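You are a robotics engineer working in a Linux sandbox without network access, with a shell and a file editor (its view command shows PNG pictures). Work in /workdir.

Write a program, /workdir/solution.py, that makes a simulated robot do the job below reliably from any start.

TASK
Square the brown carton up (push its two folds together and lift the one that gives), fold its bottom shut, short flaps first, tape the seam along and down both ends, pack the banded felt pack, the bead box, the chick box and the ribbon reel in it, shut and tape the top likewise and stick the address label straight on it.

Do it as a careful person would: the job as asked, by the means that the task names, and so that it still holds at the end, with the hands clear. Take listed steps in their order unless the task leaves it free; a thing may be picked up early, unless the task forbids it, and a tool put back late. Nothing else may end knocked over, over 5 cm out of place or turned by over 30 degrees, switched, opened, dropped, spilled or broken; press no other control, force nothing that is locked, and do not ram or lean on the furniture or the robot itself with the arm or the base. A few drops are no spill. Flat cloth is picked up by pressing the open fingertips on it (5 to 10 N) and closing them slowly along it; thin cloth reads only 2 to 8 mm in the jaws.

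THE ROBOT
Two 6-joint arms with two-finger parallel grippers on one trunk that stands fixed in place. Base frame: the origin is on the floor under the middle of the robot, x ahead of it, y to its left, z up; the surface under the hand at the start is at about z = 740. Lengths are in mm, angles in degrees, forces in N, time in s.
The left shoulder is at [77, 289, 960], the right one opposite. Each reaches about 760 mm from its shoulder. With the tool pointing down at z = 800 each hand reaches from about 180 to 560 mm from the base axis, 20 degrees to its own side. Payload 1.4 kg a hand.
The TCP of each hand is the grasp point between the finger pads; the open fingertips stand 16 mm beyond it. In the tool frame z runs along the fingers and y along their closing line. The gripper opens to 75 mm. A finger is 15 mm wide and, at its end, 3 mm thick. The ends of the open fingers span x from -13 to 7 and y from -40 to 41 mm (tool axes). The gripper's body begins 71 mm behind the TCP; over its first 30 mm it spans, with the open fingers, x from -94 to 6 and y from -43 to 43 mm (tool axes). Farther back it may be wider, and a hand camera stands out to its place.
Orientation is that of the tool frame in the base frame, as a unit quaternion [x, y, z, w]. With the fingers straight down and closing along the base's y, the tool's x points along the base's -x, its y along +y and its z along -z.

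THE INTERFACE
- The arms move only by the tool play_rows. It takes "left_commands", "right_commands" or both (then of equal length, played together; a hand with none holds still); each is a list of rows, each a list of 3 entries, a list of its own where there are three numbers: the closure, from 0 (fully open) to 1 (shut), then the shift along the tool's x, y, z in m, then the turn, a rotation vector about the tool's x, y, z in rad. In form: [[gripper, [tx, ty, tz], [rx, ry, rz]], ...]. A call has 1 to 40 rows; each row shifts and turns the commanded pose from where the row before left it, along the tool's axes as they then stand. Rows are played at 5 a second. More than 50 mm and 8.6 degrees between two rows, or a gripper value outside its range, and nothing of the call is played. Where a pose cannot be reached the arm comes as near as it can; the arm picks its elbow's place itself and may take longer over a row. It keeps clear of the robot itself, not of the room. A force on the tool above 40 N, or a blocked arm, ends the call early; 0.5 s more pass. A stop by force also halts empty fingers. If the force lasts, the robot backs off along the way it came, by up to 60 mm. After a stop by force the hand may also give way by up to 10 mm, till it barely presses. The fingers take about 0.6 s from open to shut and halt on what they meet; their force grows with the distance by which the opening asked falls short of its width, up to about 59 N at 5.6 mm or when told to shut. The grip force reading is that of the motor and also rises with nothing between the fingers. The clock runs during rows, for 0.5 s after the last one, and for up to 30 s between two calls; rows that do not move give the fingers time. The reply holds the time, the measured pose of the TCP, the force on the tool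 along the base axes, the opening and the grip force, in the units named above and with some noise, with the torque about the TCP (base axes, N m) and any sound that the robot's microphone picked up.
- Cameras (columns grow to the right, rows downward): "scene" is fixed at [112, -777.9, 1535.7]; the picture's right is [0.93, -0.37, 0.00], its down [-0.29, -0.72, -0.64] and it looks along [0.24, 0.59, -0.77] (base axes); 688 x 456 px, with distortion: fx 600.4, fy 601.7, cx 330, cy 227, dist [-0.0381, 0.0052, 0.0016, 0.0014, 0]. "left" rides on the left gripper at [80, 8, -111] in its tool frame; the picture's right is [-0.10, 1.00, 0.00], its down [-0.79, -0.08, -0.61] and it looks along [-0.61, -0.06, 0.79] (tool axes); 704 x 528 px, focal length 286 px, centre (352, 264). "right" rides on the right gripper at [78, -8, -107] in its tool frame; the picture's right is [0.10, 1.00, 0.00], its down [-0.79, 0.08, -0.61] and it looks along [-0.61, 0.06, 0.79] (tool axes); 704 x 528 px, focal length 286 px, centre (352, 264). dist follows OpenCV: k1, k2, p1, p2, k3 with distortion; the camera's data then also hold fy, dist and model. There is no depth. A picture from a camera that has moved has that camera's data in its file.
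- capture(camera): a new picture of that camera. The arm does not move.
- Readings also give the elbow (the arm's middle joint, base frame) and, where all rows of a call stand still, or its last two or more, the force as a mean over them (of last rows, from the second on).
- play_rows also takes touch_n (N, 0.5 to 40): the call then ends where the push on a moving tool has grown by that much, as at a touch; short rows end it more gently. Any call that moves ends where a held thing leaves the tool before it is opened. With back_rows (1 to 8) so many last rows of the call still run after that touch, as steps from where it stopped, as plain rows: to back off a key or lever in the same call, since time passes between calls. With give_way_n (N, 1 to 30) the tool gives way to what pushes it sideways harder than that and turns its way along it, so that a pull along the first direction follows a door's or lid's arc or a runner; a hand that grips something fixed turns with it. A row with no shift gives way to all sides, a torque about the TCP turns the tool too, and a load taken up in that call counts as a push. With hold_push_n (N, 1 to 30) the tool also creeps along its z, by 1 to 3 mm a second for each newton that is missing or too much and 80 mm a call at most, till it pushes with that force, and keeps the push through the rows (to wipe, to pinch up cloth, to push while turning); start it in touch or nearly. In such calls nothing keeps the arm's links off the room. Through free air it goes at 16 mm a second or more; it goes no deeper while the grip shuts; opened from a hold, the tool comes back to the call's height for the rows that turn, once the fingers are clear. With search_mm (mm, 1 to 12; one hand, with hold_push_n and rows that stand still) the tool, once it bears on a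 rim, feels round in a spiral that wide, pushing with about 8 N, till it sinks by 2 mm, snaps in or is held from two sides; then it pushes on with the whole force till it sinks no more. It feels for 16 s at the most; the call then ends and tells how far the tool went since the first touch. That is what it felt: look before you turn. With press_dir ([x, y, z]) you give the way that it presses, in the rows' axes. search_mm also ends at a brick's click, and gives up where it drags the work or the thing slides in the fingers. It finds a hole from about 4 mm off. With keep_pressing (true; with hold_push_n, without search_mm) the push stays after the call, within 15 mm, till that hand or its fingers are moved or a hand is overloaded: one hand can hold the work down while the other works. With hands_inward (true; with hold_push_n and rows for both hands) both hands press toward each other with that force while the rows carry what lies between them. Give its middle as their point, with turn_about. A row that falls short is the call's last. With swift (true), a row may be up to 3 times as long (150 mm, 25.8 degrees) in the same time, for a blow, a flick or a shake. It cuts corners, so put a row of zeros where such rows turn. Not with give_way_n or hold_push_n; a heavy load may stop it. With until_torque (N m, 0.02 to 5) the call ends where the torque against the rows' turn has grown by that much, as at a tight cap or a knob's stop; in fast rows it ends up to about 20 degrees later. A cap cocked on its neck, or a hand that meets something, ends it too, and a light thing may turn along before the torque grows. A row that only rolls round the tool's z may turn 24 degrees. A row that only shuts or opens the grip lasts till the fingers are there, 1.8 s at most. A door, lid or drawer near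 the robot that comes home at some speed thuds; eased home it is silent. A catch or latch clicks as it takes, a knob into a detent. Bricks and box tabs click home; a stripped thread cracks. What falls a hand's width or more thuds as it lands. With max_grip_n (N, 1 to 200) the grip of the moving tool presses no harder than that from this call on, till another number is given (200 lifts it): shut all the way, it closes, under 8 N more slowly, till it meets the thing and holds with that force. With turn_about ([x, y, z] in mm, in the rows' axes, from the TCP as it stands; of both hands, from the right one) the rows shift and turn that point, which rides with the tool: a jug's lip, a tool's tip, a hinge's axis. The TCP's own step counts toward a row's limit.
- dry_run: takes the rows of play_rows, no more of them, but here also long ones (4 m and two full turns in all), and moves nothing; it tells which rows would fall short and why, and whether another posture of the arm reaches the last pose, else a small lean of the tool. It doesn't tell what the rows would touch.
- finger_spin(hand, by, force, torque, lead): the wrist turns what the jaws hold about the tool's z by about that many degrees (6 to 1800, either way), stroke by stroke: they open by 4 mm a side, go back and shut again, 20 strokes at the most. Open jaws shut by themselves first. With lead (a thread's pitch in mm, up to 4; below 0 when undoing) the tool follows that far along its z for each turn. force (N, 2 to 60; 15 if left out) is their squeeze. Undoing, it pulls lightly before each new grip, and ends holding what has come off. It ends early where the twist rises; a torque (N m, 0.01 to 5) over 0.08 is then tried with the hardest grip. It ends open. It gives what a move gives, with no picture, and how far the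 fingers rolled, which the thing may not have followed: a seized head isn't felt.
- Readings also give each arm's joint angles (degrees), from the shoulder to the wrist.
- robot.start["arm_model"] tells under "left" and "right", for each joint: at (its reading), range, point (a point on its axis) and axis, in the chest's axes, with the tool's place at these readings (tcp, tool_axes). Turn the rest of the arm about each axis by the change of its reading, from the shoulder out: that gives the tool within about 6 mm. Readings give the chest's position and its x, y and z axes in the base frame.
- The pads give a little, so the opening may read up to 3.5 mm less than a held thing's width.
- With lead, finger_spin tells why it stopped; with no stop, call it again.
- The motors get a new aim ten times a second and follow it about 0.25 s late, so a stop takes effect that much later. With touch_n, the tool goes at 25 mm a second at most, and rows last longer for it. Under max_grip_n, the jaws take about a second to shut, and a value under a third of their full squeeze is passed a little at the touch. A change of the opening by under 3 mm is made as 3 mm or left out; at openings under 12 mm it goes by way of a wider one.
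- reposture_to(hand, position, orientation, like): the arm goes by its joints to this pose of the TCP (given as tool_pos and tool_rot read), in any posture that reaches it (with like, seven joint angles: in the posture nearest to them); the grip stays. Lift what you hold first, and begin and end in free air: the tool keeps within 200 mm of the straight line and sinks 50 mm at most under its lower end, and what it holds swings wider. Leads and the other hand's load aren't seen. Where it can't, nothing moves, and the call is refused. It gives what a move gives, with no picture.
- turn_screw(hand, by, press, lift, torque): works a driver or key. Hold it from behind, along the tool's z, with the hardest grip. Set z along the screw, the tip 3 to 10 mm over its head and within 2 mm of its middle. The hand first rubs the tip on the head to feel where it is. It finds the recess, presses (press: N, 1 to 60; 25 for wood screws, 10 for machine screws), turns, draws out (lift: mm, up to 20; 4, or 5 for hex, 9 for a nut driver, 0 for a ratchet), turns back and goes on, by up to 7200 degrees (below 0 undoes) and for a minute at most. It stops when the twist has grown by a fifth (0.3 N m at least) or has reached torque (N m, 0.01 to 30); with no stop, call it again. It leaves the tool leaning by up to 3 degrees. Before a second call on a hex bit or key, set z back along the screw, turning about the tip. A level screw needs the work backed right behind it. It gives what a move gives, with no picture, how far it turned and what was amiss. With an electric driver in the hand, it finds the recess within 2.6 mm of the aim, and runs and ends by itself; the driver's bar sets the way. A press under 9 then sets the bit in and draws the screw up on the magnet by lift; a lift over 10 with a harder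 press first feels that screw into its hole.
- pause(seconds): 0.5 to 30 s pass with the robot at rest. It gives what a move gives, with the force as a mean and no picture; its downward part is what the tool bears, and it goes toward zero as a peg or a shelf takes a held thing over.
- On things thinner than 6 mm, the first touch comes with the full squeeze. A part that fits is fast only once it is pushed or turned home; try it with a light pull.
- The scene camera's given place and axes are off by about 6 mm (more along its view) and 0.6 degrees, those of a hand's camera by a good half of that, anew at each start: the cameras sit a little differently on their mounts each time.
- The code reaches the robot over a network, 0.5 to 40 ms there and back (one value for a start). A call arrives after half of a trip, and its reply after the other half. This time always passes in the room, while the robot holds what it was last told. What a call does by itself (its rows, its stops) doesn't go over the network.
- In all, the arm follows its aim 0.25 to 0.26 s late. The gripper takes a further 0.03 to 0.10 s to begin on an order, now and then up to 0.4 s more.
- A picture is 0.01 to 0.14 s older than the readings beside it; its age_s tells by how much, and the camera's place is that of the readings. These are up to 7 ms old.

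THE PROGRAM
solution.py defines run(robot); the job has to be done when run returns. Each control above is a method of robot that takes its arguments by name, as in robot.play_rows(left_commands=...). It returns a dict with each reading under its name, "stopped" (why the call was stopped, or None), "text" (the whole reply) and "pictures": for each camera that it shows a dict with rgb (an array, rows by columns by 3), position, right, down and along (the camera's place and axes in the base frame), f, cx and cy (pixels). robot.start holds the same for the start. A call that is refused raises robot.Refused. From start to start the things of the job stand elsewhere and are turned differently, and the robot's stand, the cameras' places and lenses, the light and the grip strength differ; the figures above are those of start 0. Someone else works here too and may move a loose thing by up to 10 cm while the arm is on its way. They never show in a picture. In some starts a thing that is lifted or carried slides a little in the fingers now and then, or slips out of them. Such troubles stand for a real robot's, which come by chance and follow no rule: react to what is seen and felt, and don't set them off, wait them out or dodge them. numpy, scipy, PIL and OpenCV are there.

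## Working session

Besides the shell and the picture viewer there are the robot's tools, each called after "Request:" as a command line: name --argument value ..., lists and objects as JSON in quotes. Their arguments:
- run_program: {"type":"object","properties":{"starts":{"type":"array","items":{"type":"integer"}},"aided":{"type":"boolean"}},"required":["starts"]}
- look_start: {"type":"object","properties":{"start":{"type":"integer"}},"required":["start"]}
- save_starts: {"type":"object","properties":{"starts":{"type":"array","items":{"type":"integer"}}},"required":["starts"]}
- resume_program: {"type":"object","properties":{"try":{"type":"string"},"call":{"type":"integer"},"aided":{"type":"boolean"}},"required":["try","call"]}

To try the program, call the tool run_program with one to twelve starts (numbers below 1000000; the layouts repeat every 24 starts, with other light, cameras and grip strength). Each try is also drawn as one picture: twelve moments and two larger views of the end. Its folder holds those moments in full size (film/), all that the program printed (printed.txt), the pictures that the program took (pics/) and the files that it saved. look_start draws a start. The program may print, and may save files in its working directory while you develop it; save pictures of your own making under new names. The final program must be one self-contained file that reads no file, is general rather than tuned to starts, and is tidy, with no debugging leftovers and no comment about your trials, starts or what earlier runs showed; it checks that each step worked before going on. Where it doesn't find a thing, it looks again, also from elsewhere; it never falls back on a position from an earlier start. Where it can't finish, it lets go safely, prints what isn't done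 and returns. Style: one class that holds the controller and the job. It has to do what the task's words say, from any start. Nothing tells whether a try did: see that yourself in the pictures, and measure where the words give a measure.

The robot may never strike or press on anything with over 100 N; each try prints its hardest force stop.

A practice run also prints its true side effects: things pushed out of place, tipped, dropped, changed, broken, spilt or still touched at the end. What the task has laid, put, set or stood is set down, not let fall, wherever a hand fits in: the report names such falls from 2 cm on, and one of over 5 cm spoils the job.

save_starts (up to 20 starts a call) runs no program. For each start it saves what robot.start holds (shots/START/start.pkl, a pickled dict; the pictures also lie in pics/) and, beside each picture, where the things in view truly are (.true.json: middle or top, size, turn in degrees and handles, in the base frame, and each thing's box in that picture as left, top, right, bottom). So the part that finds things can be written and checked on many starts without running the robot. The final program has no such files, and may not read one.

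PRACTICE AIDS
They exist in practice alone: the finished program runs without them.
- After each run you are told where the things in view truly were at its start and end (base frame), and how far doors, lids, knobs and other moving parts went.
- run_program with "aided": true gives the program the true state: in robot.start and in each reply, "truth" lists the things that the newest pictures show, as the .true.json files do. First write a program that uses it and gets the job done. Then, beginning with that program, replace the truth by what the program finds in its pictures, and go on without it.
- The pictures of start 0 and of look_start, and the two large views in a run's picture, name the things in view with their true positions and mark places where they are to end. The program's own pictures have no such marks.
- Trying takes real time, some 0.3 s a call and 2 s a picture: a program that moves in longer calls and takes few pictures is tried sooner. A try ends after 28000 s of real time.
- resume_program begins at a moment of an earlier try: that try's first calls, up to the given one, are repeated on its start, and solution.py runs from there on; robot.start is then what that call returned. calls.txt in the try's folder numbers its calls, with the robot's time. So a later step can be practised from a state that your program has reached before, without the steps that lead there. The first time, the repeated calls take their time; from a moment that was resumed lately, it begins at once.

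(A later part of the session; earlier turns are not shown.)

View /workdir/v/o.png

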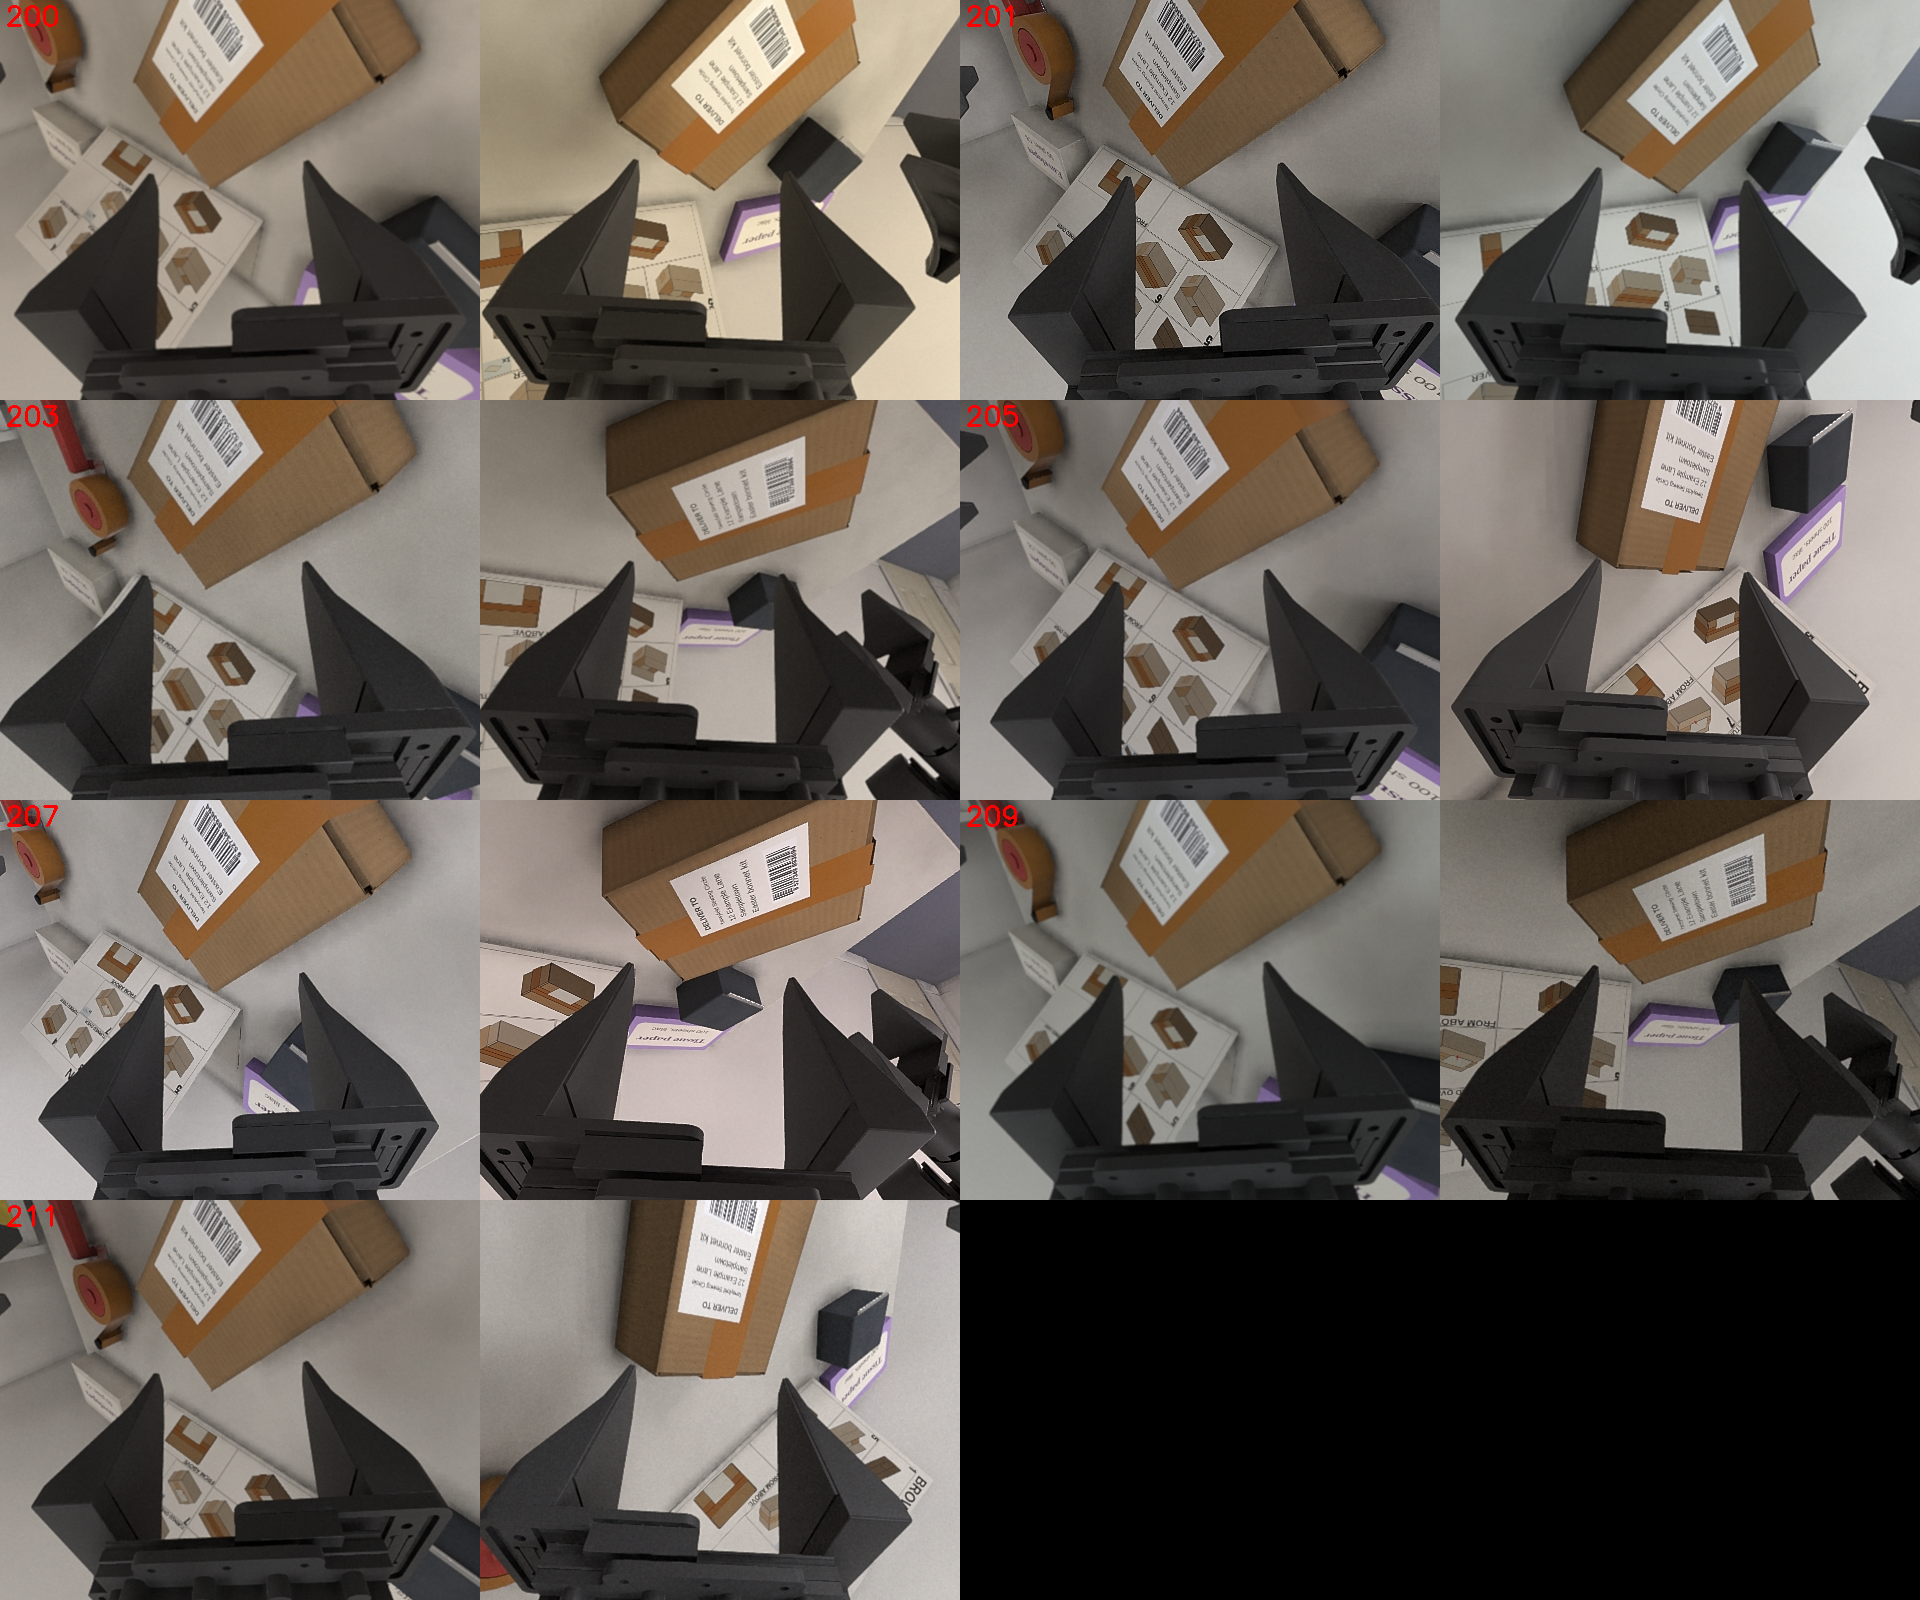

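Request:
run_program --starts '[240,241,242,243,244,245,246,247,248,249,250,251]'

```text
start 240: the program ran to its end; ended at 1323 s after 760 calls; force stops 0; side effects: none; picture: runs/144_start240/film.png
truly, at the start (base frame, mm): brown carton middle [300.0, -190.0, 742.0], turned -86.0 degrees; banded felt pack middle [349.0, 176.0, 753.0], turned -172.0 degrees; brown carton inside top [258.0, -193.0, 818.0], turned -86.0 degrees; bead box middle [233.0, 40.0, 754.0], turned -6.0 degrees; chick box middle [382.0, 21.0, 757.0], turned -13.0 degrees; ribbon reel middle [187.0, 201.0, 752.0], turned 100.0 degrees; address label middle [488.0, 105.0, 815.0], turned -90.0 degrees; brown carton front top flap middle [386.0, -184.0, 742.0], turned to 0.0 degrees (shut 90.0, open 0.0); brown carton left top flap middle [380.0, -149.0, 748.0], turned to 0.0 degrees (shut 90.0, open 0.0); brown carton back top flap middle [396.0, -334.0, 751.0], turned to 0.0 degrees (shut 90.0, open 0.0); brown carton left wall middle [297.0, -155.0, 748.0], turned to 2.0 degrees (shut 90.0, open 0.0); brown carton back wall middle [310.0, -340.0, 751.0], turned to 178.0 degrees (shut 90.0, open 0.0); brown carton right top flap middle [394.0, -369.0, 744.0], turned to -0.0 degrees (shut 90.0, open 0.0); brown carton right wall middle [312.0, -375.0, 744.0], turned to 2.0 degrees (shut 90.0, open 0.0); brown carton front bottom flap middle [214.0, -196.0, 742.0], turned to 0.0 degrees (shut 90.0, open 0.0); brown carton left bottom flap middle [215.0, -160.0, 748.0], turned to 0.0 degrees (shut 90.0, open 0.0)
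truly, at the end (base frame, mm): brown carton middle [386.0, -154.0, 790.0], turned 140.0 degrees; address label middle [416.0, -118.0, 840.0], turned -130.0 degrees; red tape gun middle [364.0, -580.0, 769.0], turned 5.0 degrees; brown carton front top flap middle [411.0, -125.0, 838.0], turned to 90.2 degrees (shut 90.0, open 0.0); brown carton left top flap middle [489.0, -142.0, 834.0], turned to 89.9 degrees (shut 90.0, open 0.0); brown carton left wall middle [519.0, -166.0, 790.0], turned to 87.4 degrees (shut 90.0, open 0.0); brown carton back top flap middle [456.0, -62.0, 838.0], turned to 90.0 degrees (shut 90.0, open 0.0); brown carton right top flap middle [378.0, -45.0, 834.0], turned to 90.6 degrees (shut 90.0, open 0.0); label feeder middle [514.0, 105.0, 777.0], turned -90.0 degrees
truly, parts that move: brown carton front top flap turns from 90 (shut) to 0 (open) degrees: 0 at the start, 0 to 90.4 on the way, 90.2 at the end; brown carton left top flap turns from 90 (shut) to 0 (open) degrees: 0 at the start, -14.9 to 147.3 on the way, 89.9 at the end; brown carton back top flap turns from 90 (shut) to 0 (open) degrees: 0 at the start, -0.1 to 90.2 on the way, 90 at the end; brown carton left wall turns from 90 (shut) to 0 (open) degrees: 2 at the start, 2 to 135 on the way, 87.4 at the end; brown carton back wall turns from 90 (shut) to 0 (open) degrees: 178 at the start, 45 to 178 on the way, 92.6 at the end; brown carton right top flap turns from 90 (shut) to 0 (open) degrees: -0 at the start, -0.1 to 149 on the way, 90.6 at the end; brown carton right wall turns from 90 (shut) to 0 (open) degrees: 2 at the start, 2 to 135 on the way, 87.4 at the end; brown carton front bottom flap turns from 90 (shut) to 0 (open) degrees: 0 at the start, -0.7 to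 90.4 on the way, 90 at the end
Trouble while trying to tape the bottom: the tape gun ran off the seam.
Trouble while trying to tape the bottom: the gun has slipped out of the fingers.
Trouble while trying to turn the tape gun to the hand: the fingers missed the tape gun's handle.
Trouble while trying to turn the tape gun to the hand: the fingers missed the tape gun's handle.
Trouble while trying to turn the tape gun to the hand: the fingers missed the tape gun's handle.
The carton is packed, taped and labelled.

start 241: the program ran to its end; ended at 483 s after 244 calls; force stops 0; side effects: none; picture: runs/144_start241/film.png
truly, at the start (base frame, mm): brown carton middle [433.0, -105.0, 742.0], turned -90.0 degrees; banded felt pack middle [288.0, 242.0, 753.0], turned 80.0 degrees; brown carton inside top [391.0, -105.0, 818.0], turned -90.0 degrees; bead box middle [372.0, 131.0, 754.0], turned 160.0 degrees; chick box middle [629.0, 25.0, 757.0], turned 136.0 degrees; ribbon reel middle [415.0, 279.0, 752.0], turned 103.0 degrees; address label middle [588.0, 155.0, 815.0], turned -90.0 degrees; brown carton left bottom flap middle [351.0, -70.0, 748.0], turned to 0.0 degrees (shut 90.0, open 0.0); brown carton front bottom flap middle [347.0, -105.0, 742.0], turned to 0.0 degrees (shut 90.0, open 0.0); brown carton back bottom flap middle [347.0, -255.0, 751.0], turned to 0.0 degrees (shut 90.0, open 0.0); brown carton left wall middle [433.0, -70.0, 748.0], turned to 2.0 degrees (shut 90.0, open 0.0); brown carton right bottom flap middle [351.0, -290.0, 744.0], turned to -0.0 degrees (shut 90.0, open 0.0); brown carton back wall middle [433.0, -255.0, 751.0], turned to 178.0 degrees (shut 90.0, open 0.0); brown carton right wall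 middle [433.0, -290.0, 744.0], turned to 2.0 degrees (shut 90.0, open 0.0); brown carton left top flap middle [515.0, -70.0, 748.0], turned to 0.0 degrees (shut 90.0, open 0.0); brown carton front top flap middle [519.0, -105.0, 742.0], turned to 0.0 degrees (shut 90.0, open 0.0)
truly, at the end (base frame, mm): brown carton middle [363.0, -162.0, 864.0], turned -40.0 degrees; banded felt pack middle [288.0, 242.0, 753.0], turned 80.0 degrees; brown carton inside top [412.0, -104.0, 906.0], turned -40.0 degrees; bead box middle [372.0, 131.0, 754.0], turned 160.0 degrees; chick box middle [629.0, 25.0, 757.0], turned 136.0 degrees; address label middle [588.0, 155.0, 815.0], turned -90.0 degrees; brown carton front bottom flap middle [363.0, -162.0, 950.0], turned to 0.0 degrees (shut 90.0, open 0.0); brown carton right bottom flap middle [483.0, -162.0, 938.0], turned to 38.0 degrees (shut 90.0, open 0.0); brown carton right wall middle [500.0, -178.0, 864.0], turned to 87.4 degrees (shut 90.0, open 0.0); red tape gun middle [476.0, -554.0, 769.0], turned 35.0 degrees; brown carton front top flap middle [363.0, -162.0, 778.0], turned to 1.3 degrees (shut 90.0, open 0.0); brown carton left bottom flap middle [356.0, -59.0, 899.0], turned to 103.8 degrees (shut 90.0, open 0.0); brown carton right top flap middle [500.0, -178.0, 782.0], turned to -0.0 degrees (shut 90.0, open 0.0); brown carton back bottom flap middle [467.0, -49.0, 950.0], turned to -1.0 degrees (shut 90.0, open 0.0); brown carton left wall middle [329.0, -34.0, 864.0], turned to 87.4 degrees (shut 90.0, open 0.0); brown carton back wall middle [466.0, -49.0, 864.0], turned to 92.6 degrees (shut 90.0, open 0.0)
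truly, parts that move: brown carton left bottom flap turns from 90 (shut) to 0 (open) degrees: 0 at the start, 0 to 166.3 on the way, 103.8 at the end; brown carton front bottom flap turns from 90 (shut) to 0 (open) degrees: 0 at the start, 0 to 0.8 on the way, 0 at the end; brown carton back bottom flap turns from 90 (shut) to 0 (open) degrees: 0 at the start, -17.2 to 4.9 on the way, -1 at the end; brown carton left wall turns from 90 (shut) to 0 (open) degrees: 2 at the start, 2 to 135 on the way, 87.4 at the end; brown carton right bottom flap turns from 90 (shut) to 0 (open) degrees: -0 at the start, -0 to 83.1 on the way, 38 at the end; brown carton back wall turns from 90 (shut) to 0 (open) degrees: 178 at the start, 45 to 178 on the way, 92.6 at the end; brown carton right wall turns from 90 (shut) to 0 (open) degrees: 2 at the start, 2 to 135 on the way, 87.4 at the end; brown carton left top flap turns from 90 (shut) to 0 (open) degrees: 0 at the start, 0 to 0 on the way, 0 at the end
Trouble while trying to crease the bottom's short flaps: a short flap didn't go down.
Trouble while trying to crease the bottom's short flaps: the carton isn't where it was.
Trouble while trying to crease the bottom's short flaps: a short flap didn't go down.
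Trouble while trying to crease the bottom's short flaps: a short flap didn't go down.
Trouble while trying to crease the bottom's short flaps: the carton isn't where it was.
Trouble while trying to crease the bottom's short flaps: a short flap didn't go down.
Giving up: Stuck("6 attempts to crease the bottom's short flaps have failed"). Not done: crease the bottom's short flaps; fold the bottom's long flaps; tape the bottom; lay the carton down; stand it top up; pack the felt pack; pack the bead box; pack the chick box; pack the ribbon reel; choose a place for the packed carton; fold the top's short flaps; crease the top's short flaps; fold the top's long flaps; tape the top; put the tape gun back; stick the label on; take the hands away.

start 242: the program ran to its end; ended at 1067 s after 598 calls; force stops 0; side effects: none; picture: runs/144_start242/film.png
truly, at the start (base frame, mm): banded felt pack middle [403.0, 106.0, 753.0], turned -8.0 degrees; brown carton inside top [314.0, -139.0, 818.0], turned -76.0 degrees; bead box middle [389.0, 236.0, 754.0], turned -91.0 degrees; chick box middle [563.0, -53.0, 757.0], turned -10.0 degrees; ribbon reel middle [288.0, 113.0, 752.0], turned 78.0 degrees; address label middle [555.0, 149.0, 815.0], turned -106.0 degrees; brown carton back wall middle [391.0, -275.0, 751.0], turned to 178.0 degrees (shut 90.0, open 0.0); brown carton back bottom flap middle [307.0, -296.0, 751.0], turned to 0.0 degrees (shut 90.0, open 0.0); brown carton front bottom flap middle [271.0, -150.0, 742.0], turned to 0.0 degrees (shut 90.0, open 0.0); brown carton left bottom flap middle [267.0, -115.0, 748.0], turned to 0.0 degrees (shut 90.0, open 0.0); brown carton left wall middle [347.0, -95.0, 748.0], turned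 to 2.0 degrees (shut 90.0, open 0.0); brown carton right bottom flap middle [319.0, -329.0, 744.0], turned to -0.0 degrees (shut 90.0, open 0.0); brown carton right wall middle [399.0, -309.0, 744.0], turned to 2.0 degrees (shut 90.0, open 0.0); brown carton back top flap middle [475.0, -254.0, 751.0], turned to 0.0 degrees (shut 90.0, open 0.0); brown carton front top flap middle [439.0, -109.0, 742.0], turned to 0.0 degrees (shut 90.0, open 0.0); brown carton left top flap middle [427.0, -76.0, 748.0], turned to 0.0 degrees (shut 90.0, open 0.0)
truly, at the end (base frame, mm): brown carton middle [375.0, -173.0, 790.0], turned 142.0 degrees; address label middle [406.0, -134.0, 840.0], turned -127.0 degrees; red tape gun middle [474.0, -526.0, 769.0], turned 29.0 degrees; brown carton front top flap middle [398.0, -143.0, 838.0], turned to 90.4 degrees (shut 90.0, open 0.0); brown carton left top flap middle [482.0, -157.0, 834.0], turned to 90.7 degrees (shut 90.0, open 0.0); brown carton left wall middle [512.0, -181.0, 790.0], turned to 90.7 degrees (shut 90.0, open 0.0); brown carton back top flap middle [447.0, -83.0, 838.0], turned to 90.2 degrees (shut 90.0, open 0.0); brown carton right top flap middle [364.0, -68.0, 832.0], turned to 93.4 degrees (shut 90.0, open 0.0); brown carton front bottom flap middle [398.0, -143.0, 742.0], turned to 90.0 degrees (shut 90.0, open 0.0); brown carton right wall middle [334.0, -44.0, 790.0], turned to 90.7 degrees (shut 90.0, open 0.0)
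truly, parts that move: brown carton back wall turns from 90 (shut) to 0 (open) degrees: 178 at the start, 45 to 178 on the way, 89.3 at the end; brown carton back bottom flap turns from 90 (shut) to 0 (open) degrees: 0 at the start, -19.7 to 90.4 on the way, 90 at the end; brown carton front bottom flap turns from 90 (shut) to 0 (open) degrees: 0 at the start, -2.5 to 90.4 on the way, 90 at the end; brown carton left bottom flap turns from 90 (shut) to 0 (open) degrees: 0 at the start, 0 to 151.6 on the way, 89.7 at the end; brown carton left wall turns from 90 (shut) to 0 (open) degrees: 2 at the start, 2 to 135 on the way, 90.7 at the end; brown carton right bottom flap turns from 90 (shut) to 0 (open) degrees: -0 at the start, -0 to 148.1 on the way, 89.7 at the end; brown carton right wall turns from 90 (shut) to 0 (open) degrees: 2 at the start, 2 to 135 on the way, 90.7 at the end; brown carton back top flap turns from 90 (shut) to 0 (open) degrees: 0 at the start, 0 to 90.5 on the way, 90.2 at the end
Trouble while trying to move the chick box out of the way: the chick box isn't between the fingers.
The carton is packed, taped and labelled.

start 243: the program ran to its end; ended at 1170 s after 628 calls; force stops 0; side effects: none; picture: runs/144_start243/film.png
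truly, at the start (base frame, mm): banded felt pack middle [374.0, 183.0, 753.0], turned 85.0 degrees; brown carton inside top [409.0, -212.0, 818.0], turned -178.0 degrees; bead box middle [194.0, 177.0, 754.0], turned 4.0 degrees; chick box middle [331.0, -30.0, 757.0], turned 91.0 degrees; ribbon reel middle [252.0, -7.0, 752.0], turned 90.0 degrees; address label middle [488.0, 55.0, 815.0], turned -90.0 degrees; brown carton back bottom flap middle [258.0, -172.0, 751.0], turned to 0.0 degrees (shut 90.0, open 0.0); brown carton back wall middle [260.0, -258.0, 751.0], turned to 178.0 degrees (shut 90.0, open 0.0); brown carton front bottom flap middle [408.0, -167.0, 742.0], turned to 0.0 degrees (shut 90.0, open 0.0); brown carton left bottom flap middle [443.0, -170.0, 748.0], turned to 0.0 degrees (shut 90.0, open 0.0); brown carton back top flap middle [263.0, -344.0, 751.0], turned to 0.0 degrees (shut 90.0, open 0.0); brown carton left wall middle [445.0, -253.0, 748.0], turned to 2.0 degrees (shut 90.0, open 0.0); brown carton front top flap middle [413.0, -340.0, 742.0], turned to 0.0 degrees (shut 90.0, open 0.0); brown carton left top flap middle [448.0, -335.0, 748.0], turned to 0.0 degrees (shut 90.0, open 0.0); label feeder middle [514.0, 55.0, 777.0], turned -90.0 degrees
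truly, at the end (base frame, mm): brown carton middle [377.0, -212.0, 790.0], turned 141.0 degrees; address label middle [406.0, -177.0, 840.0], turned -129.0 degrees; brown carton front top flap middle [401.0, -183.0, 838.0], turned to 90.2 degrees (shut 90.0, open 0.0); brown carton left top flap middle [482.0, -199.0, 834.0], turned to 89.9 degrees (shut 90.0, open 0.0); brown carton left wall middle [512.0, -222.0, 790.0], turned to 89.8 degrees (shut 90.0, open 0.0); red tape gun middle [362.0, -624.0, 769.0], turned 5.0 degrees; brown carton right top flap middle [367.0, -106.0, 834.0], turned to 89.9 degrees (shut 90.0, open 0.0); brown carton back top flap middle [449.0, -122.0, 838.0], turned to 89.9 degrees (shut 90.0, open 0.0); brown carton right wall middle [338.0, -82.0, 790.0], turned to 89.8 degrees (shut 90.0, open 0.0); brown carton back wall middle [473.0, -93.0, 790.0], turned to 90.2 degrees (shut 90.0, open 0.0); leaflet middle [727.0, -320.0, 873.0], turned -90.0 degrees
truly, parts that move: brown carton back bottom flap turns from 90 (shut) to 0 (open) degrees: 0 at the start, -17.8 to 90.1 on the way, 89.9 at the end; brown carton back wall turns from 90 (shut) to 0 (open) degrees: 178 at the start, 45 to 178 on the way, 90.2 at the end; brown carton front bottom flap turns from 90 (shut) to 0 (open) degrees: 0 at the start, -2.4 to 90.3 on the way, 89.9 at the end; brown carton left bottom flap turns from 90 (shut) to 0 (open) degrees: 0 at the start, 0 to 147.6 on the way, 89.7 at the end; brown carton back top flap turns from 90 (shut) to 0 (open) degrees: 0 at the start, 0 to 90 on the way, 89.9 at the end; brown carton left wall turns from 90 (shut) to 0 (open) degrees: 2 at the start, 2 to 135 on the way, 89.8 at the end; brown carton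 front top flap turns from 90 (shut) to 0 (open) degrees: 0 at the start, -0.9 to 90.3 on the way, 90.2 at the end; brown carton left top flap turns from 90 (shut) to 0 (open) degrees: 0 at the start, -13.9 to 147.8 on the way, 89.9 at the end
Trouble while trying to pack the felt pack: the felt pack isn't between the fingers.
The carton is packed, taped and labelled.

start 244: the program ran to its end; ended at 1076 s after 584 calls; force stops 0; side effects: none; picture: runs/144_start244/film.png
truly, at the start (base frame, mm): brown carton middle [422.0, -153.0, 742.0], turned -99.0 degrees; banded felt pack middle [489.0, 286.0, 753.0], turned -27.0 degrees; brown carton inside top [380.0, -147.0, 818.0], turned -99.0 degrees; bead box middle [314.0, 62.0, 754.0], turned 156.0 degrees; chick box middle [478.0, 135.0, 757.0], turned -107.0 degrees; ribbon reel middle [326.0, 317.0, 752.0], turned -111.0 degrees; address label middle [611.0, 87.0, 815.0], turned -117.0 degrees; brown carton left bottom flap middle [346.0, -106.0, 748.0], turned to 0.0 degrees (shut 90.0, open 0.0); brown carton front bottom flap middle [337.0, -140.0, 742.0], turned to 0.0 degrees (shut 90.0, open 0.0); brown carton left wall middle [427.0, -119.0, 748.0], turned to 2.0 degrees (shut 90.0, open 0.0); brown carton back bottom flap middle [313.0, -288.0, 751.0], turned to 0.0 degrees (shut 90.0, open 0.0); brown carton back wall middle [398.0, -301.0, 751.0], turned to 178.0 degrees (shut 90.0, open 0.0); brown carton right bottom flap middle [311.0, -323.0, 744.0], turned to -0.0 degrees (shut 90.0, open 0.0); brown carton left top flap middle [509.0, -132.0, 748.0], turned to 0.0 degrees (shut 90.0, open 0.0); brown carton front top flap middle [507.0, -167.0, 742.0],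 turned to 0.0 degrees (shut 90.0, open 0.0); brown carton right wall middle [392.0, -336.0, 744.0], turned to 2.0 degrees (shut 90.0, open 0.0)
truly, at the end (base frame, mm): brown carton middle [386.0, -167.0, 790.0], turned 142.0 degrees; address label middle [417.0, -131.0, 840.0], turned -128.0 degrees; brown carton front top flap middle [410.0, -137.0, 838.0], turned to 90.2 degrees (shut 90.0, open 0.0); brown carton left top flap middle [492.0, -152.0, 834.0], turned to 89.9 degrees (shut 90.0, open 0.0); red tape gun middle [537.0, -558.0, 769.0], turned 17.0 degrees; brown carton left wall middle [522.0, -175.0, 790.0], turned to 90.2 degrees (shut 90.0, open 0.0); brown carton right top flap middle [376.0, -62.0, 834.0], turned to 89.9 degrees (shut 90.0, open 0.0); brown carton back top flap middle [458.0, -76.0, 838.0], turned to 90.1 degrees (shut 90.0, open 0.0)
truly, parts that move: brown carton left bottom flap turns from 90 (shut) to 0 (open) degrees: 0 at the start, 0 to 147.5 on the way, 89.7 at the end; brown carton front bottom flap turns from 90 (shut) to 0 (open) degrees: 0 at the start, -0.9 to 90.3 on the way, 90 at the end; brown carton left wall turns from 90 (shut) to 0 (open) degrees: 2 at the start, 2 to 135 on the way, 90.2 at the end; brown carton back bottom flap turns from 90 (shut) to 0 (open) degrees: 0 at the start, -18 to 90.2 on the way, 89.9 at the end; brown carton back wall turns from 90 (shut) to 0 (open) degrees: 178 at the start, 45 to 178 on the way, 89.8 at the end; brown carton right bottom flap turns from 90 (shut) to 0 (open) degrees: -0 at the start, -0 to 147.1 on the way, 89.7 at the end; brown carton left top flap turns from 90 (shut) to 0 (open) degrees: 0 at the start, -8.6 to 146.3 on the way, 89.9 at the end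; brown carton front top flap turns from 90 (shut) to 0 (open) degrees: 0 at the start, 0 to 90.3 on the way, 90.2 at the end
Trouble while trying to pack the ribbon reel: the ribbon reel has slipped out of the fingers.
The carton is packed, taped and labelled.

start 245: the program ran to its end; ended at 1105 s after 616 calls; force stops 0; side effects: none; picture: runs/144_start245/film.png
truly, at the start (base frame, mm): brown carton middle [468.0, -168.0, 742.0], turned -33.0 degrees; banded felt pack middle [499.0, 71.0, 753.0], turned 109.0 degrees; brown carton inside top [445.0, -203.0, 818.0], turned -33.0 degrees; bead box middle [498.0, 181.0, 754.0], turned -4.0 degrees; chick box middle [647.0, -27.0, 757.0], turned 117.0 degrees; ribbon reel middle [402.0, 99.0, 752.0], turned 102.0 degrees; address label middle [651.0, 220.0, 815.0], turned -90.0 degrees; brown carton left bottom flap middle [394.0, -218.0, 748.0], turned to 0.0 degrees (shut 90.0, open 0.0); brown carton front bottom flap middle [421.0, -241.0, 742.0], turned to 0.0 degrees (shut 90.0, open 0.0); brown carton left wall middle [438.0, -149.0, 748.0], turned to 2.0 degrees (shut 90.0, open 0.0); brown carton left top flap middle [483.0, -79.0, 748.0], turned to 0.0 degrees (shut 90.0, open 0.0); brown carton front top flap middle [514.0, -95.0, 742.0], turned to 0.0 degrees (shut 90.0, open 0.0); brown carton back bottom flap middle [548.0, -321.0, 751.0], turned to 0.0 degrees (shut 90.0, open 0.0); brown carton back wall middle [594.0, -249.0, 751.0], turned to 178.0 degrees (shut 90.0, open 0.0); brown carton back top flap middle [641.0, -176.0, 751.0], turned to 0.0 degrees (shut 90.0, open 0.0); red tape gun middle [533.0, -502.0, 769.0], turned -18.0 degrees
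truly, at the end (base frame, mm): brown carton middle [386.0, -164.0, 790.0], turned 139.0 degrees; address label middle [417.0, -129.0, 840.0], turned -131.0 degrees; brown carton front top flap middle [411.0, -136.0, 838.0], turned to 90.2 degrees (shut 90.0, open 0.0); brown carton left top flap middle [489.0, -154.0, 834.0], turned to 89.9 degrees (shut 90.0, open 0.0); red tape gun middle [529.0, -509.0, 769.0], turned -18.0 degrees; brown carton left wall middle [519.0, -178.0, 790.0], turned to 87.4 degrees (shut 90.0, open 0.0); brown carton back top flap middle [457.0, -73.0, 838.0], turned to 90.1 degrees (shut 90.0, open 0.0); brown carton right top flap middle [380.0, -55.0, 833.0], turned to 92.0 degrees (shut 90.0, open 0.0)
truly, parts that move: brown carton left bottom flap turns from 90 (shut) to 0 (open) degrees: 0 at the start, 0 to 148.5 on the way, 89.7 at the end; brown carton front bottom flap turns from 90 (shut) to 0 (open) degrees: 0 at the start, -2.9 to 90.3 on the way, 90 at the end; brown carton left wall turns from 90 (shut) to 0 (open) degrees: 2 at the start, 2 to 135 on the way, 87.4 at the end; brown carton left top flap turns from 90 (shut) to 0 (open) degrees: 0 at the start, -11.3 to 147.8 on the way, 89.9 at the end; brown carton front top flap turns from 90 (shut) to 0 (open) degrees: 0 at the start, -0.8 to 90.4 on the way, 90.2 at the end; brown carton back bottom flap turns from 90 (shut) to 0 (open) degrees: 0 at the start, -16.8 to 90.3 on the way, 90 at the end; brown carton back wall turns from 90 (shut) to 0 (open) degrees: 178 at the start, 45 to 178 on the way, 92.6 at the end; brown carton back top flap turns from 90 (shut) to 0 (open) degrees: 0 at the start, -0.2 to 90.3 on the way, 90.1 at the end
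Trouble while trying to pack the bead box: the bead box isn't between the fingers.
The carton is packed, taped and labelled.

start 246: the program ran to its end; ended at 1229 s after 681 calls; force stops 0; side effects: none; picture: runs/144_start246/film.png
truly, at the start (base frame, mm): brown carton middle [526.0, -149.0, 742.0], turned -84.0 degrees; banded felt pack middle [492.0, 219.0, 753.0], turned -100.0 degrees; brown carton inside top [484.0, -154.0, 818.0], turned -84.0 degrees; bead box middle [328.0, 162.0, 754.0], turned 57.0 degrees; chick box middle [436.0, 37.0, 757.0], turned -113.0 degrees; ribbon reel middle [327.0, 1.0, 752.0], turned -147.0 degrees; address label middle [613.0, 117.0, 815.0], turned -108.0 degrees; brown carton left bottom flap middle [440.0, -123.0, 748.0], turned to 0.0 degrees (shut 90.0, open 0.0); brown carton front bottom flap middle [440.0, -159.0, 742.0], turned to 0.0 degrees (shut 90.0, open 0.0); brown carton left wall middle [522.0, -114.0, 748.0], turned to 2.0 degrees (shut 90.0, open 0.0); brown carton back bottom flap middle [456.0, -308.0, 751.0], turned to 0.0 degrees (shut 90.0, open 0.0); brown carton back wall middle [542.0, -298.0, 751.0], turned to 178.0 degrees (shut 90.0, open 0.0); brown carton left top flap middle [604.0, -105.0, 748.0], turned to 0.0 degrees (shut 90.0, open 0.0); brown carton front top flap middle [611.0, -140.0, 742.0], turned to 0.0 degrees (shut 90.0, open 0.0); brown carton back top flap middle [628.0, -289.0, 751.0], turned to 0.0 degrees (shut 90.0, open 0.0); label feeder middle [638.0, 109.0, 777.0], turned -108.0 degrees
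truly, at the end (base frame, mm): brown carton middle [391.0, -172.0, 790.0], turned 142.0 degrees; address label middle [421.0, -141.0, 840.0], turned -129.0 degrees; brown carton front top flap middle [415.0, -142.0, 838.0], turned to 90.3 degrees (shut 90.0, open 0.0); brown carton left top flap middle [496.0, -158.0, 834.0], turned to 90.2 degrees (shut 90.0, open 0.0); brown carton left wall middle [526.0, -181.0, 790.0], turned to 89.7 degrees (shut 90.0, open 0.0); red tape gun middle [537.0, -546.0, 769.0], turned -6.0 degrees; brown carton right top flap middle [381.0, -66.0, 832.0], turned to 93.2 degrees (shut 90.0, open 0.0); brown carton back top flap middle [462.0, -81.0, 838.0], turned to 90.1 degrees (shut 90.0, open 0.0); brown carton right wall middle [351.0, -42.0, 790.0], turned to 89.7 degrees (shut 90.0, open 0.0)
truly, parts that move: brown carton left bottom flap turns from 90 (shut) to 0 (open) degrees: 0 at the start, 0 to 146.9 on the way, 89.7 at the end; brown carton front bottom flap turns from 90 (shut) to 0 (open) degrees: 0 at the start, -0.6 to 90.3 on the way, 89.9 at the end; brown carton left wall turns from 90 (shut) to 0 (open) degrees: 2 at the start, 2 to 135 on the way, 89.7 at the end; brown carton back bottom flap turns from 90 (shut) to 0 (open) degrees: 0 at the start, -18.7 to 90.3 on the way, 89.9 at the end; brown carton back wall turns from 90 (shut) to 0 (open) degrees: 178 at the start, 45 to 178 on the way, 90.3 at the end; brown carton left top flap turns from 90 (shut) to 0 (open) degrees: 0 at the start, -10.7 to 146.4 on the way, 90.2 at the end; brown carton front top flap turns from 90 (shut) to 0 (open) degrees: 0 at the start, -0.4 to 90.5 on the way, 90.3 at the end; brown carton back top flap turns from 90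 (shut) to 0 (open) degrees: 0 at the start, 0 to 90.4 on the way, 90.1 at the end
Trouble while trying to move the chick box out of the way: the chick box isn't between the fingers.
Trouble while trying to stick the label on: the label doesn't show on the carton.
The carton is packed, taped and labelled.

start 247: the program ran to its end; ended at 1114 s after 603 calls; force stops 0; side effects: none; picture: runs/144_start247/film.png
truly, at the start (base frame, mm): banded felt pack middle [409.0, 217.0, 753.0], turned 163.0 degrees; brown carton inside top [333.0, -206.0, 818.0], turned -67.0 degrees; bead box middle [338.0, 60.0, 754.0], turned -82.0 degrees; chick box middle [555.0, 160.0, 757.0], turned -20.0 degrees; ribbon reel middle [438.0, 53.0, 752.0], turned 87.0 degrees; address label middle [630.0, 37.0, 815.0], turned -92.0 degrees; brown carton left bottom flap middle [282.0, -189.0, 748.0], turned to 0.0 degrees (shut 90.0, open 0.0); brown carton front bottom flap middle [292.0, -223.0, 742.0], turned to 0.0 degrees (shut 90.0, open 0.0); brown carton left wall middle [358.0, -157.0, 748.0], turned to 2.0 degrees (shut 90.0, open 0.0); brown carton back bottom flap middle [350.0, -361.0, 751.0], turned to 0.0 degrees (shut 90.0, open 0.0); brown carton left top flap middle [434.0, -125.0, 748.0], turned to 0.0 degrees (shut 90.0, open 0.0); brown carton back wall middle [430.0, -328.0, 751.0], turned to 178.0 degrees (shut 90.0, open 0.0); brown carton front top flap middle [451.0, -156.0, 742.0], turned to 0.0 degrees (shut 90.0, open 0.0); brown carton right bottom flap middle [368.0, -392.0, 744.0], turned to -0.0 degrees (shut 90.0, open 0.0); brown carton right wall middle [444.0, -360.0, 744.0], turned to 2.0 degrees (shut 90.0, open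 0.0); brown carton back top flap middle [509.0, -294.0, 751.0], turned to 0.0 degrees (shut 90.0, open 0.0)
truly, at the end (base frame, mm): brown carton middle [369.0, -174.0, 790.0], turned 138.0 degrees; address label middle [407.0, -138.0, 840.0], turned -132.0 degrees; brown carton front top flap middle [395.0, -145.0, 838.0], turned to 90.4 degrees (shut 90.0, open 0.0); red tape gun middle [487.0, -513.0, 769.0], turned 3.0 degrees; brown carton left top flap middle [476.0, -165.0, 834.0], turned to 90.7 degrees (shut 90.0, open 0.0); brown carton left wall middle [505.0, -191.0, 790.0], turned to 90.3 degrees (shut 90.0, open 0.0); brown carton back top flap middle [447.0, -88.0, 838.0], turned to 90.1 degrees (shut 90.0, open 0.0); brown carton right top flap middle [366.0, -68.0, 832.0], turned to 93.1 degrees (shut 90.0, open 0.0); brown carton front bottom flap middle [395.0, -145.0, 742.0], turned to 89.9 degrees (shut 90.0, open 0.0); brown carton right wall middle [338.0, -42.0, 790.0], turned to 90.3 degrees (shut 90.0, open 0.0); brown carton back wall middle [472.0, -59.0, 790.0], turned to 89.7 degrees (shut 90.0, open 0.0)
truly, parts that move: brown carton left bottom flap turns from 90 (shut) to 0 (open) degrees: 0 at the start, 0 to 148.9 on the way, 89.7 at the end; brown carton front bottom flap turns from 90 (shut) to 0 (open) degrees: 0 at the start, -1.9 to 90.3 on the way, 89.9 at the end; brown carton left wall turns from 90 (shut) to 0 (open) degrees: 2 at the start, 2 to 135 on the way, 90.3 at the end; brown carton back bottom flap turns from 90 (shut) to 0 (open) degrees: 0 at the start, -17.6 to 90.3 on the way, 89.9 at the end; brown carton left top flap turns from 90 (shut) to 0 (open) degrees: 0 at the start, -14.6 to 147.7 on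 the way, 90.7 at the end; brown carton back wall turns from 90 (shut) to 0 (open) degrees: 178 at the start, 45 to 178 on the way, 89.7 at the end; brown carton front top flap turns from 90 (shut) to 0 (open) degrees: 0 at the start, -0.1 to 90.5 on the way, 90.4 at the end; brown carton right bottom flap turns from 90 (shut) to 0 (open) degrees: -0 at the start, -0 to 146.7 on the way, 89.7 at the end
The carton is packed, taped and labelled.

start 248: the program ran to its end; ended at 1254 s after 703 calls; force stops 0; side effects: none; picture: runs/144_start248/film.png
truly, at the start (base frame, mm): banded felt pack middle [285.0, 208.0, 753.0], turned 165.0 degrees; brown carton inside top [351.0, -241.0, 818.0], turned -116.0 degrees; bead box middle [245.0, 56.0, 754.0], turned -61.0 degrees; chick box middle [441.0, 57.0, 757.0], turned -123.0 degrees; ribbon reel middle [299.0, -43.0, 752.0], turned 27.0 degrees; address label middle [562.0, 138.0, 815.0], turned -115.0 degrees; brown carton left bottom flap middle [331.0, -192.0, 748.0], turned to 0.0 degrees (shut 90.0, open 0.0); brown carton front bottom flap middle [312.0, -222.0, 742.0], turned to 0.0 degrees (shut 90.0, open 0.0); brown carton left wall middle [405.0, -229.0, 748.0], turned to 2.0 degrees (shut 90.0, open 0.0); brown carton back bottom flap middle [245.0, -356.0, 751.0], turned to 0.0 degrees (shut 90.0, open 0.0); brown carton back wall middle [322.0, -394.0, 751.0], turned to 178.0 degrees (shut 90.0, open 0.0); brown carton left top flap middle [479.0, -265.0, 748.0], turned to 0.0 degrees (shut 90.0, open 0.0); brown carton front top flap middle [466.0, -299.0, 742.0], turned to 0.0 degrees (shut 90.0, open 0.0); brown carton back top flap middle [400.0, -433.0, 751.0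], turned to 0.0 degrees (shut 90.0, open 0.0); red tape gun middle [463.0, -586.0, 769.0], turned 8.0 degrees
truly, at the end (base frame, mm): brown carton middle [395.0, -173.0, 790.0], turned 141.0 degrees; address label middle [424.0, -135.0, 840.0], turned -129.0 degrees; brown carton front top flap middle [419.0, -143.0, 838.0], turned to 90.3 degrees (shut 90.0, open 0.0); brown carton left top flap middle [501.0, -160.0, 834.0], turned to 90.0 degrees (shut 90.0, open 0.0); red tape gun middle [456.0, -587.0, 769.0], turned 8.0 degrees; brown carton left wall middle [530.0, -183.0, 790.0], turned to 89.8 degrees (shut 90.0, open 0.0); brown carton right top flap middle [386.0, -67.0, 833.0], turned to 92.1 degrees (shut 90.0, open 0.0); brown carton back top flap middle [467.0, -83.0, 838.0], turned to 90.2 degrees (shut 90.0, open 0.0); brown carton right wall middle [356.0, -43.0, 790.0], turned to 89.8 degrees (shut 90.0, open 0.0); brown carton back wall middle [491.0, -53.0, 790.0], turned to 90.2 degrees (shut 90.0, open 0.0)
truly, parts that move: brown carton left bottom flap turns from 90 (shut) to 0 (open) degrees: 0 at the start, 0 to 149.1 on the way, 89.7 at the end; brown carton front bottom flap turns from 90 (shut) to 0 (open) degrees: 0 at the start, -1.8 to 90.4 on the way, 90 at the end; brown carton left wall turns from 90 (shut) to 0 (open) degrees: 2 at the start, 2 to 135 on the way, 89.8 at the end; brown carton back bottom flap turns from 90 (shut) to 0 (open) degrees: 0 at the start, -17.5 to 90.3 on the way, 89.9 at the end; brown carton back wall turns from 90 (shut) to 0 (open) degrees: 178 at the start, 45 to 178 on the way, 90.2 at the end; brown carton left top flap turns from 90 (shut) to 0 (open) degrees: 0 at the start, -12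 to 143.1 on the way, 90 at the end; brown carton front top flap turns from 90 (shut) to 0 (open) degrees: 0 at the start, -0.1 to 90.5 on the way, 90.3 at the end; brown carton back top flap turns from 90 (shut) to 0 (open) degrees: 0 at the start, 0 to 90.4 on the way, 90.2 at the end
Trouble while trying to tape the top: the gun has slipped out of the fingers.
Trouble while trying to turn the tape gun to the hand: the fingers missed the tape gun's handle.
Trouble while trying to turn the tape gun to the hand: the fingers missed the tape gun's handle.
Trouble while trying to take the tape gun: the gun has slipped out of the fingers.
The carton is packed, taped and labelled.

start 249: the program ran to its end; ended at 1044 s after 568 calls; force stops 0; side effects: none; picture: runs/144_start249/film.png
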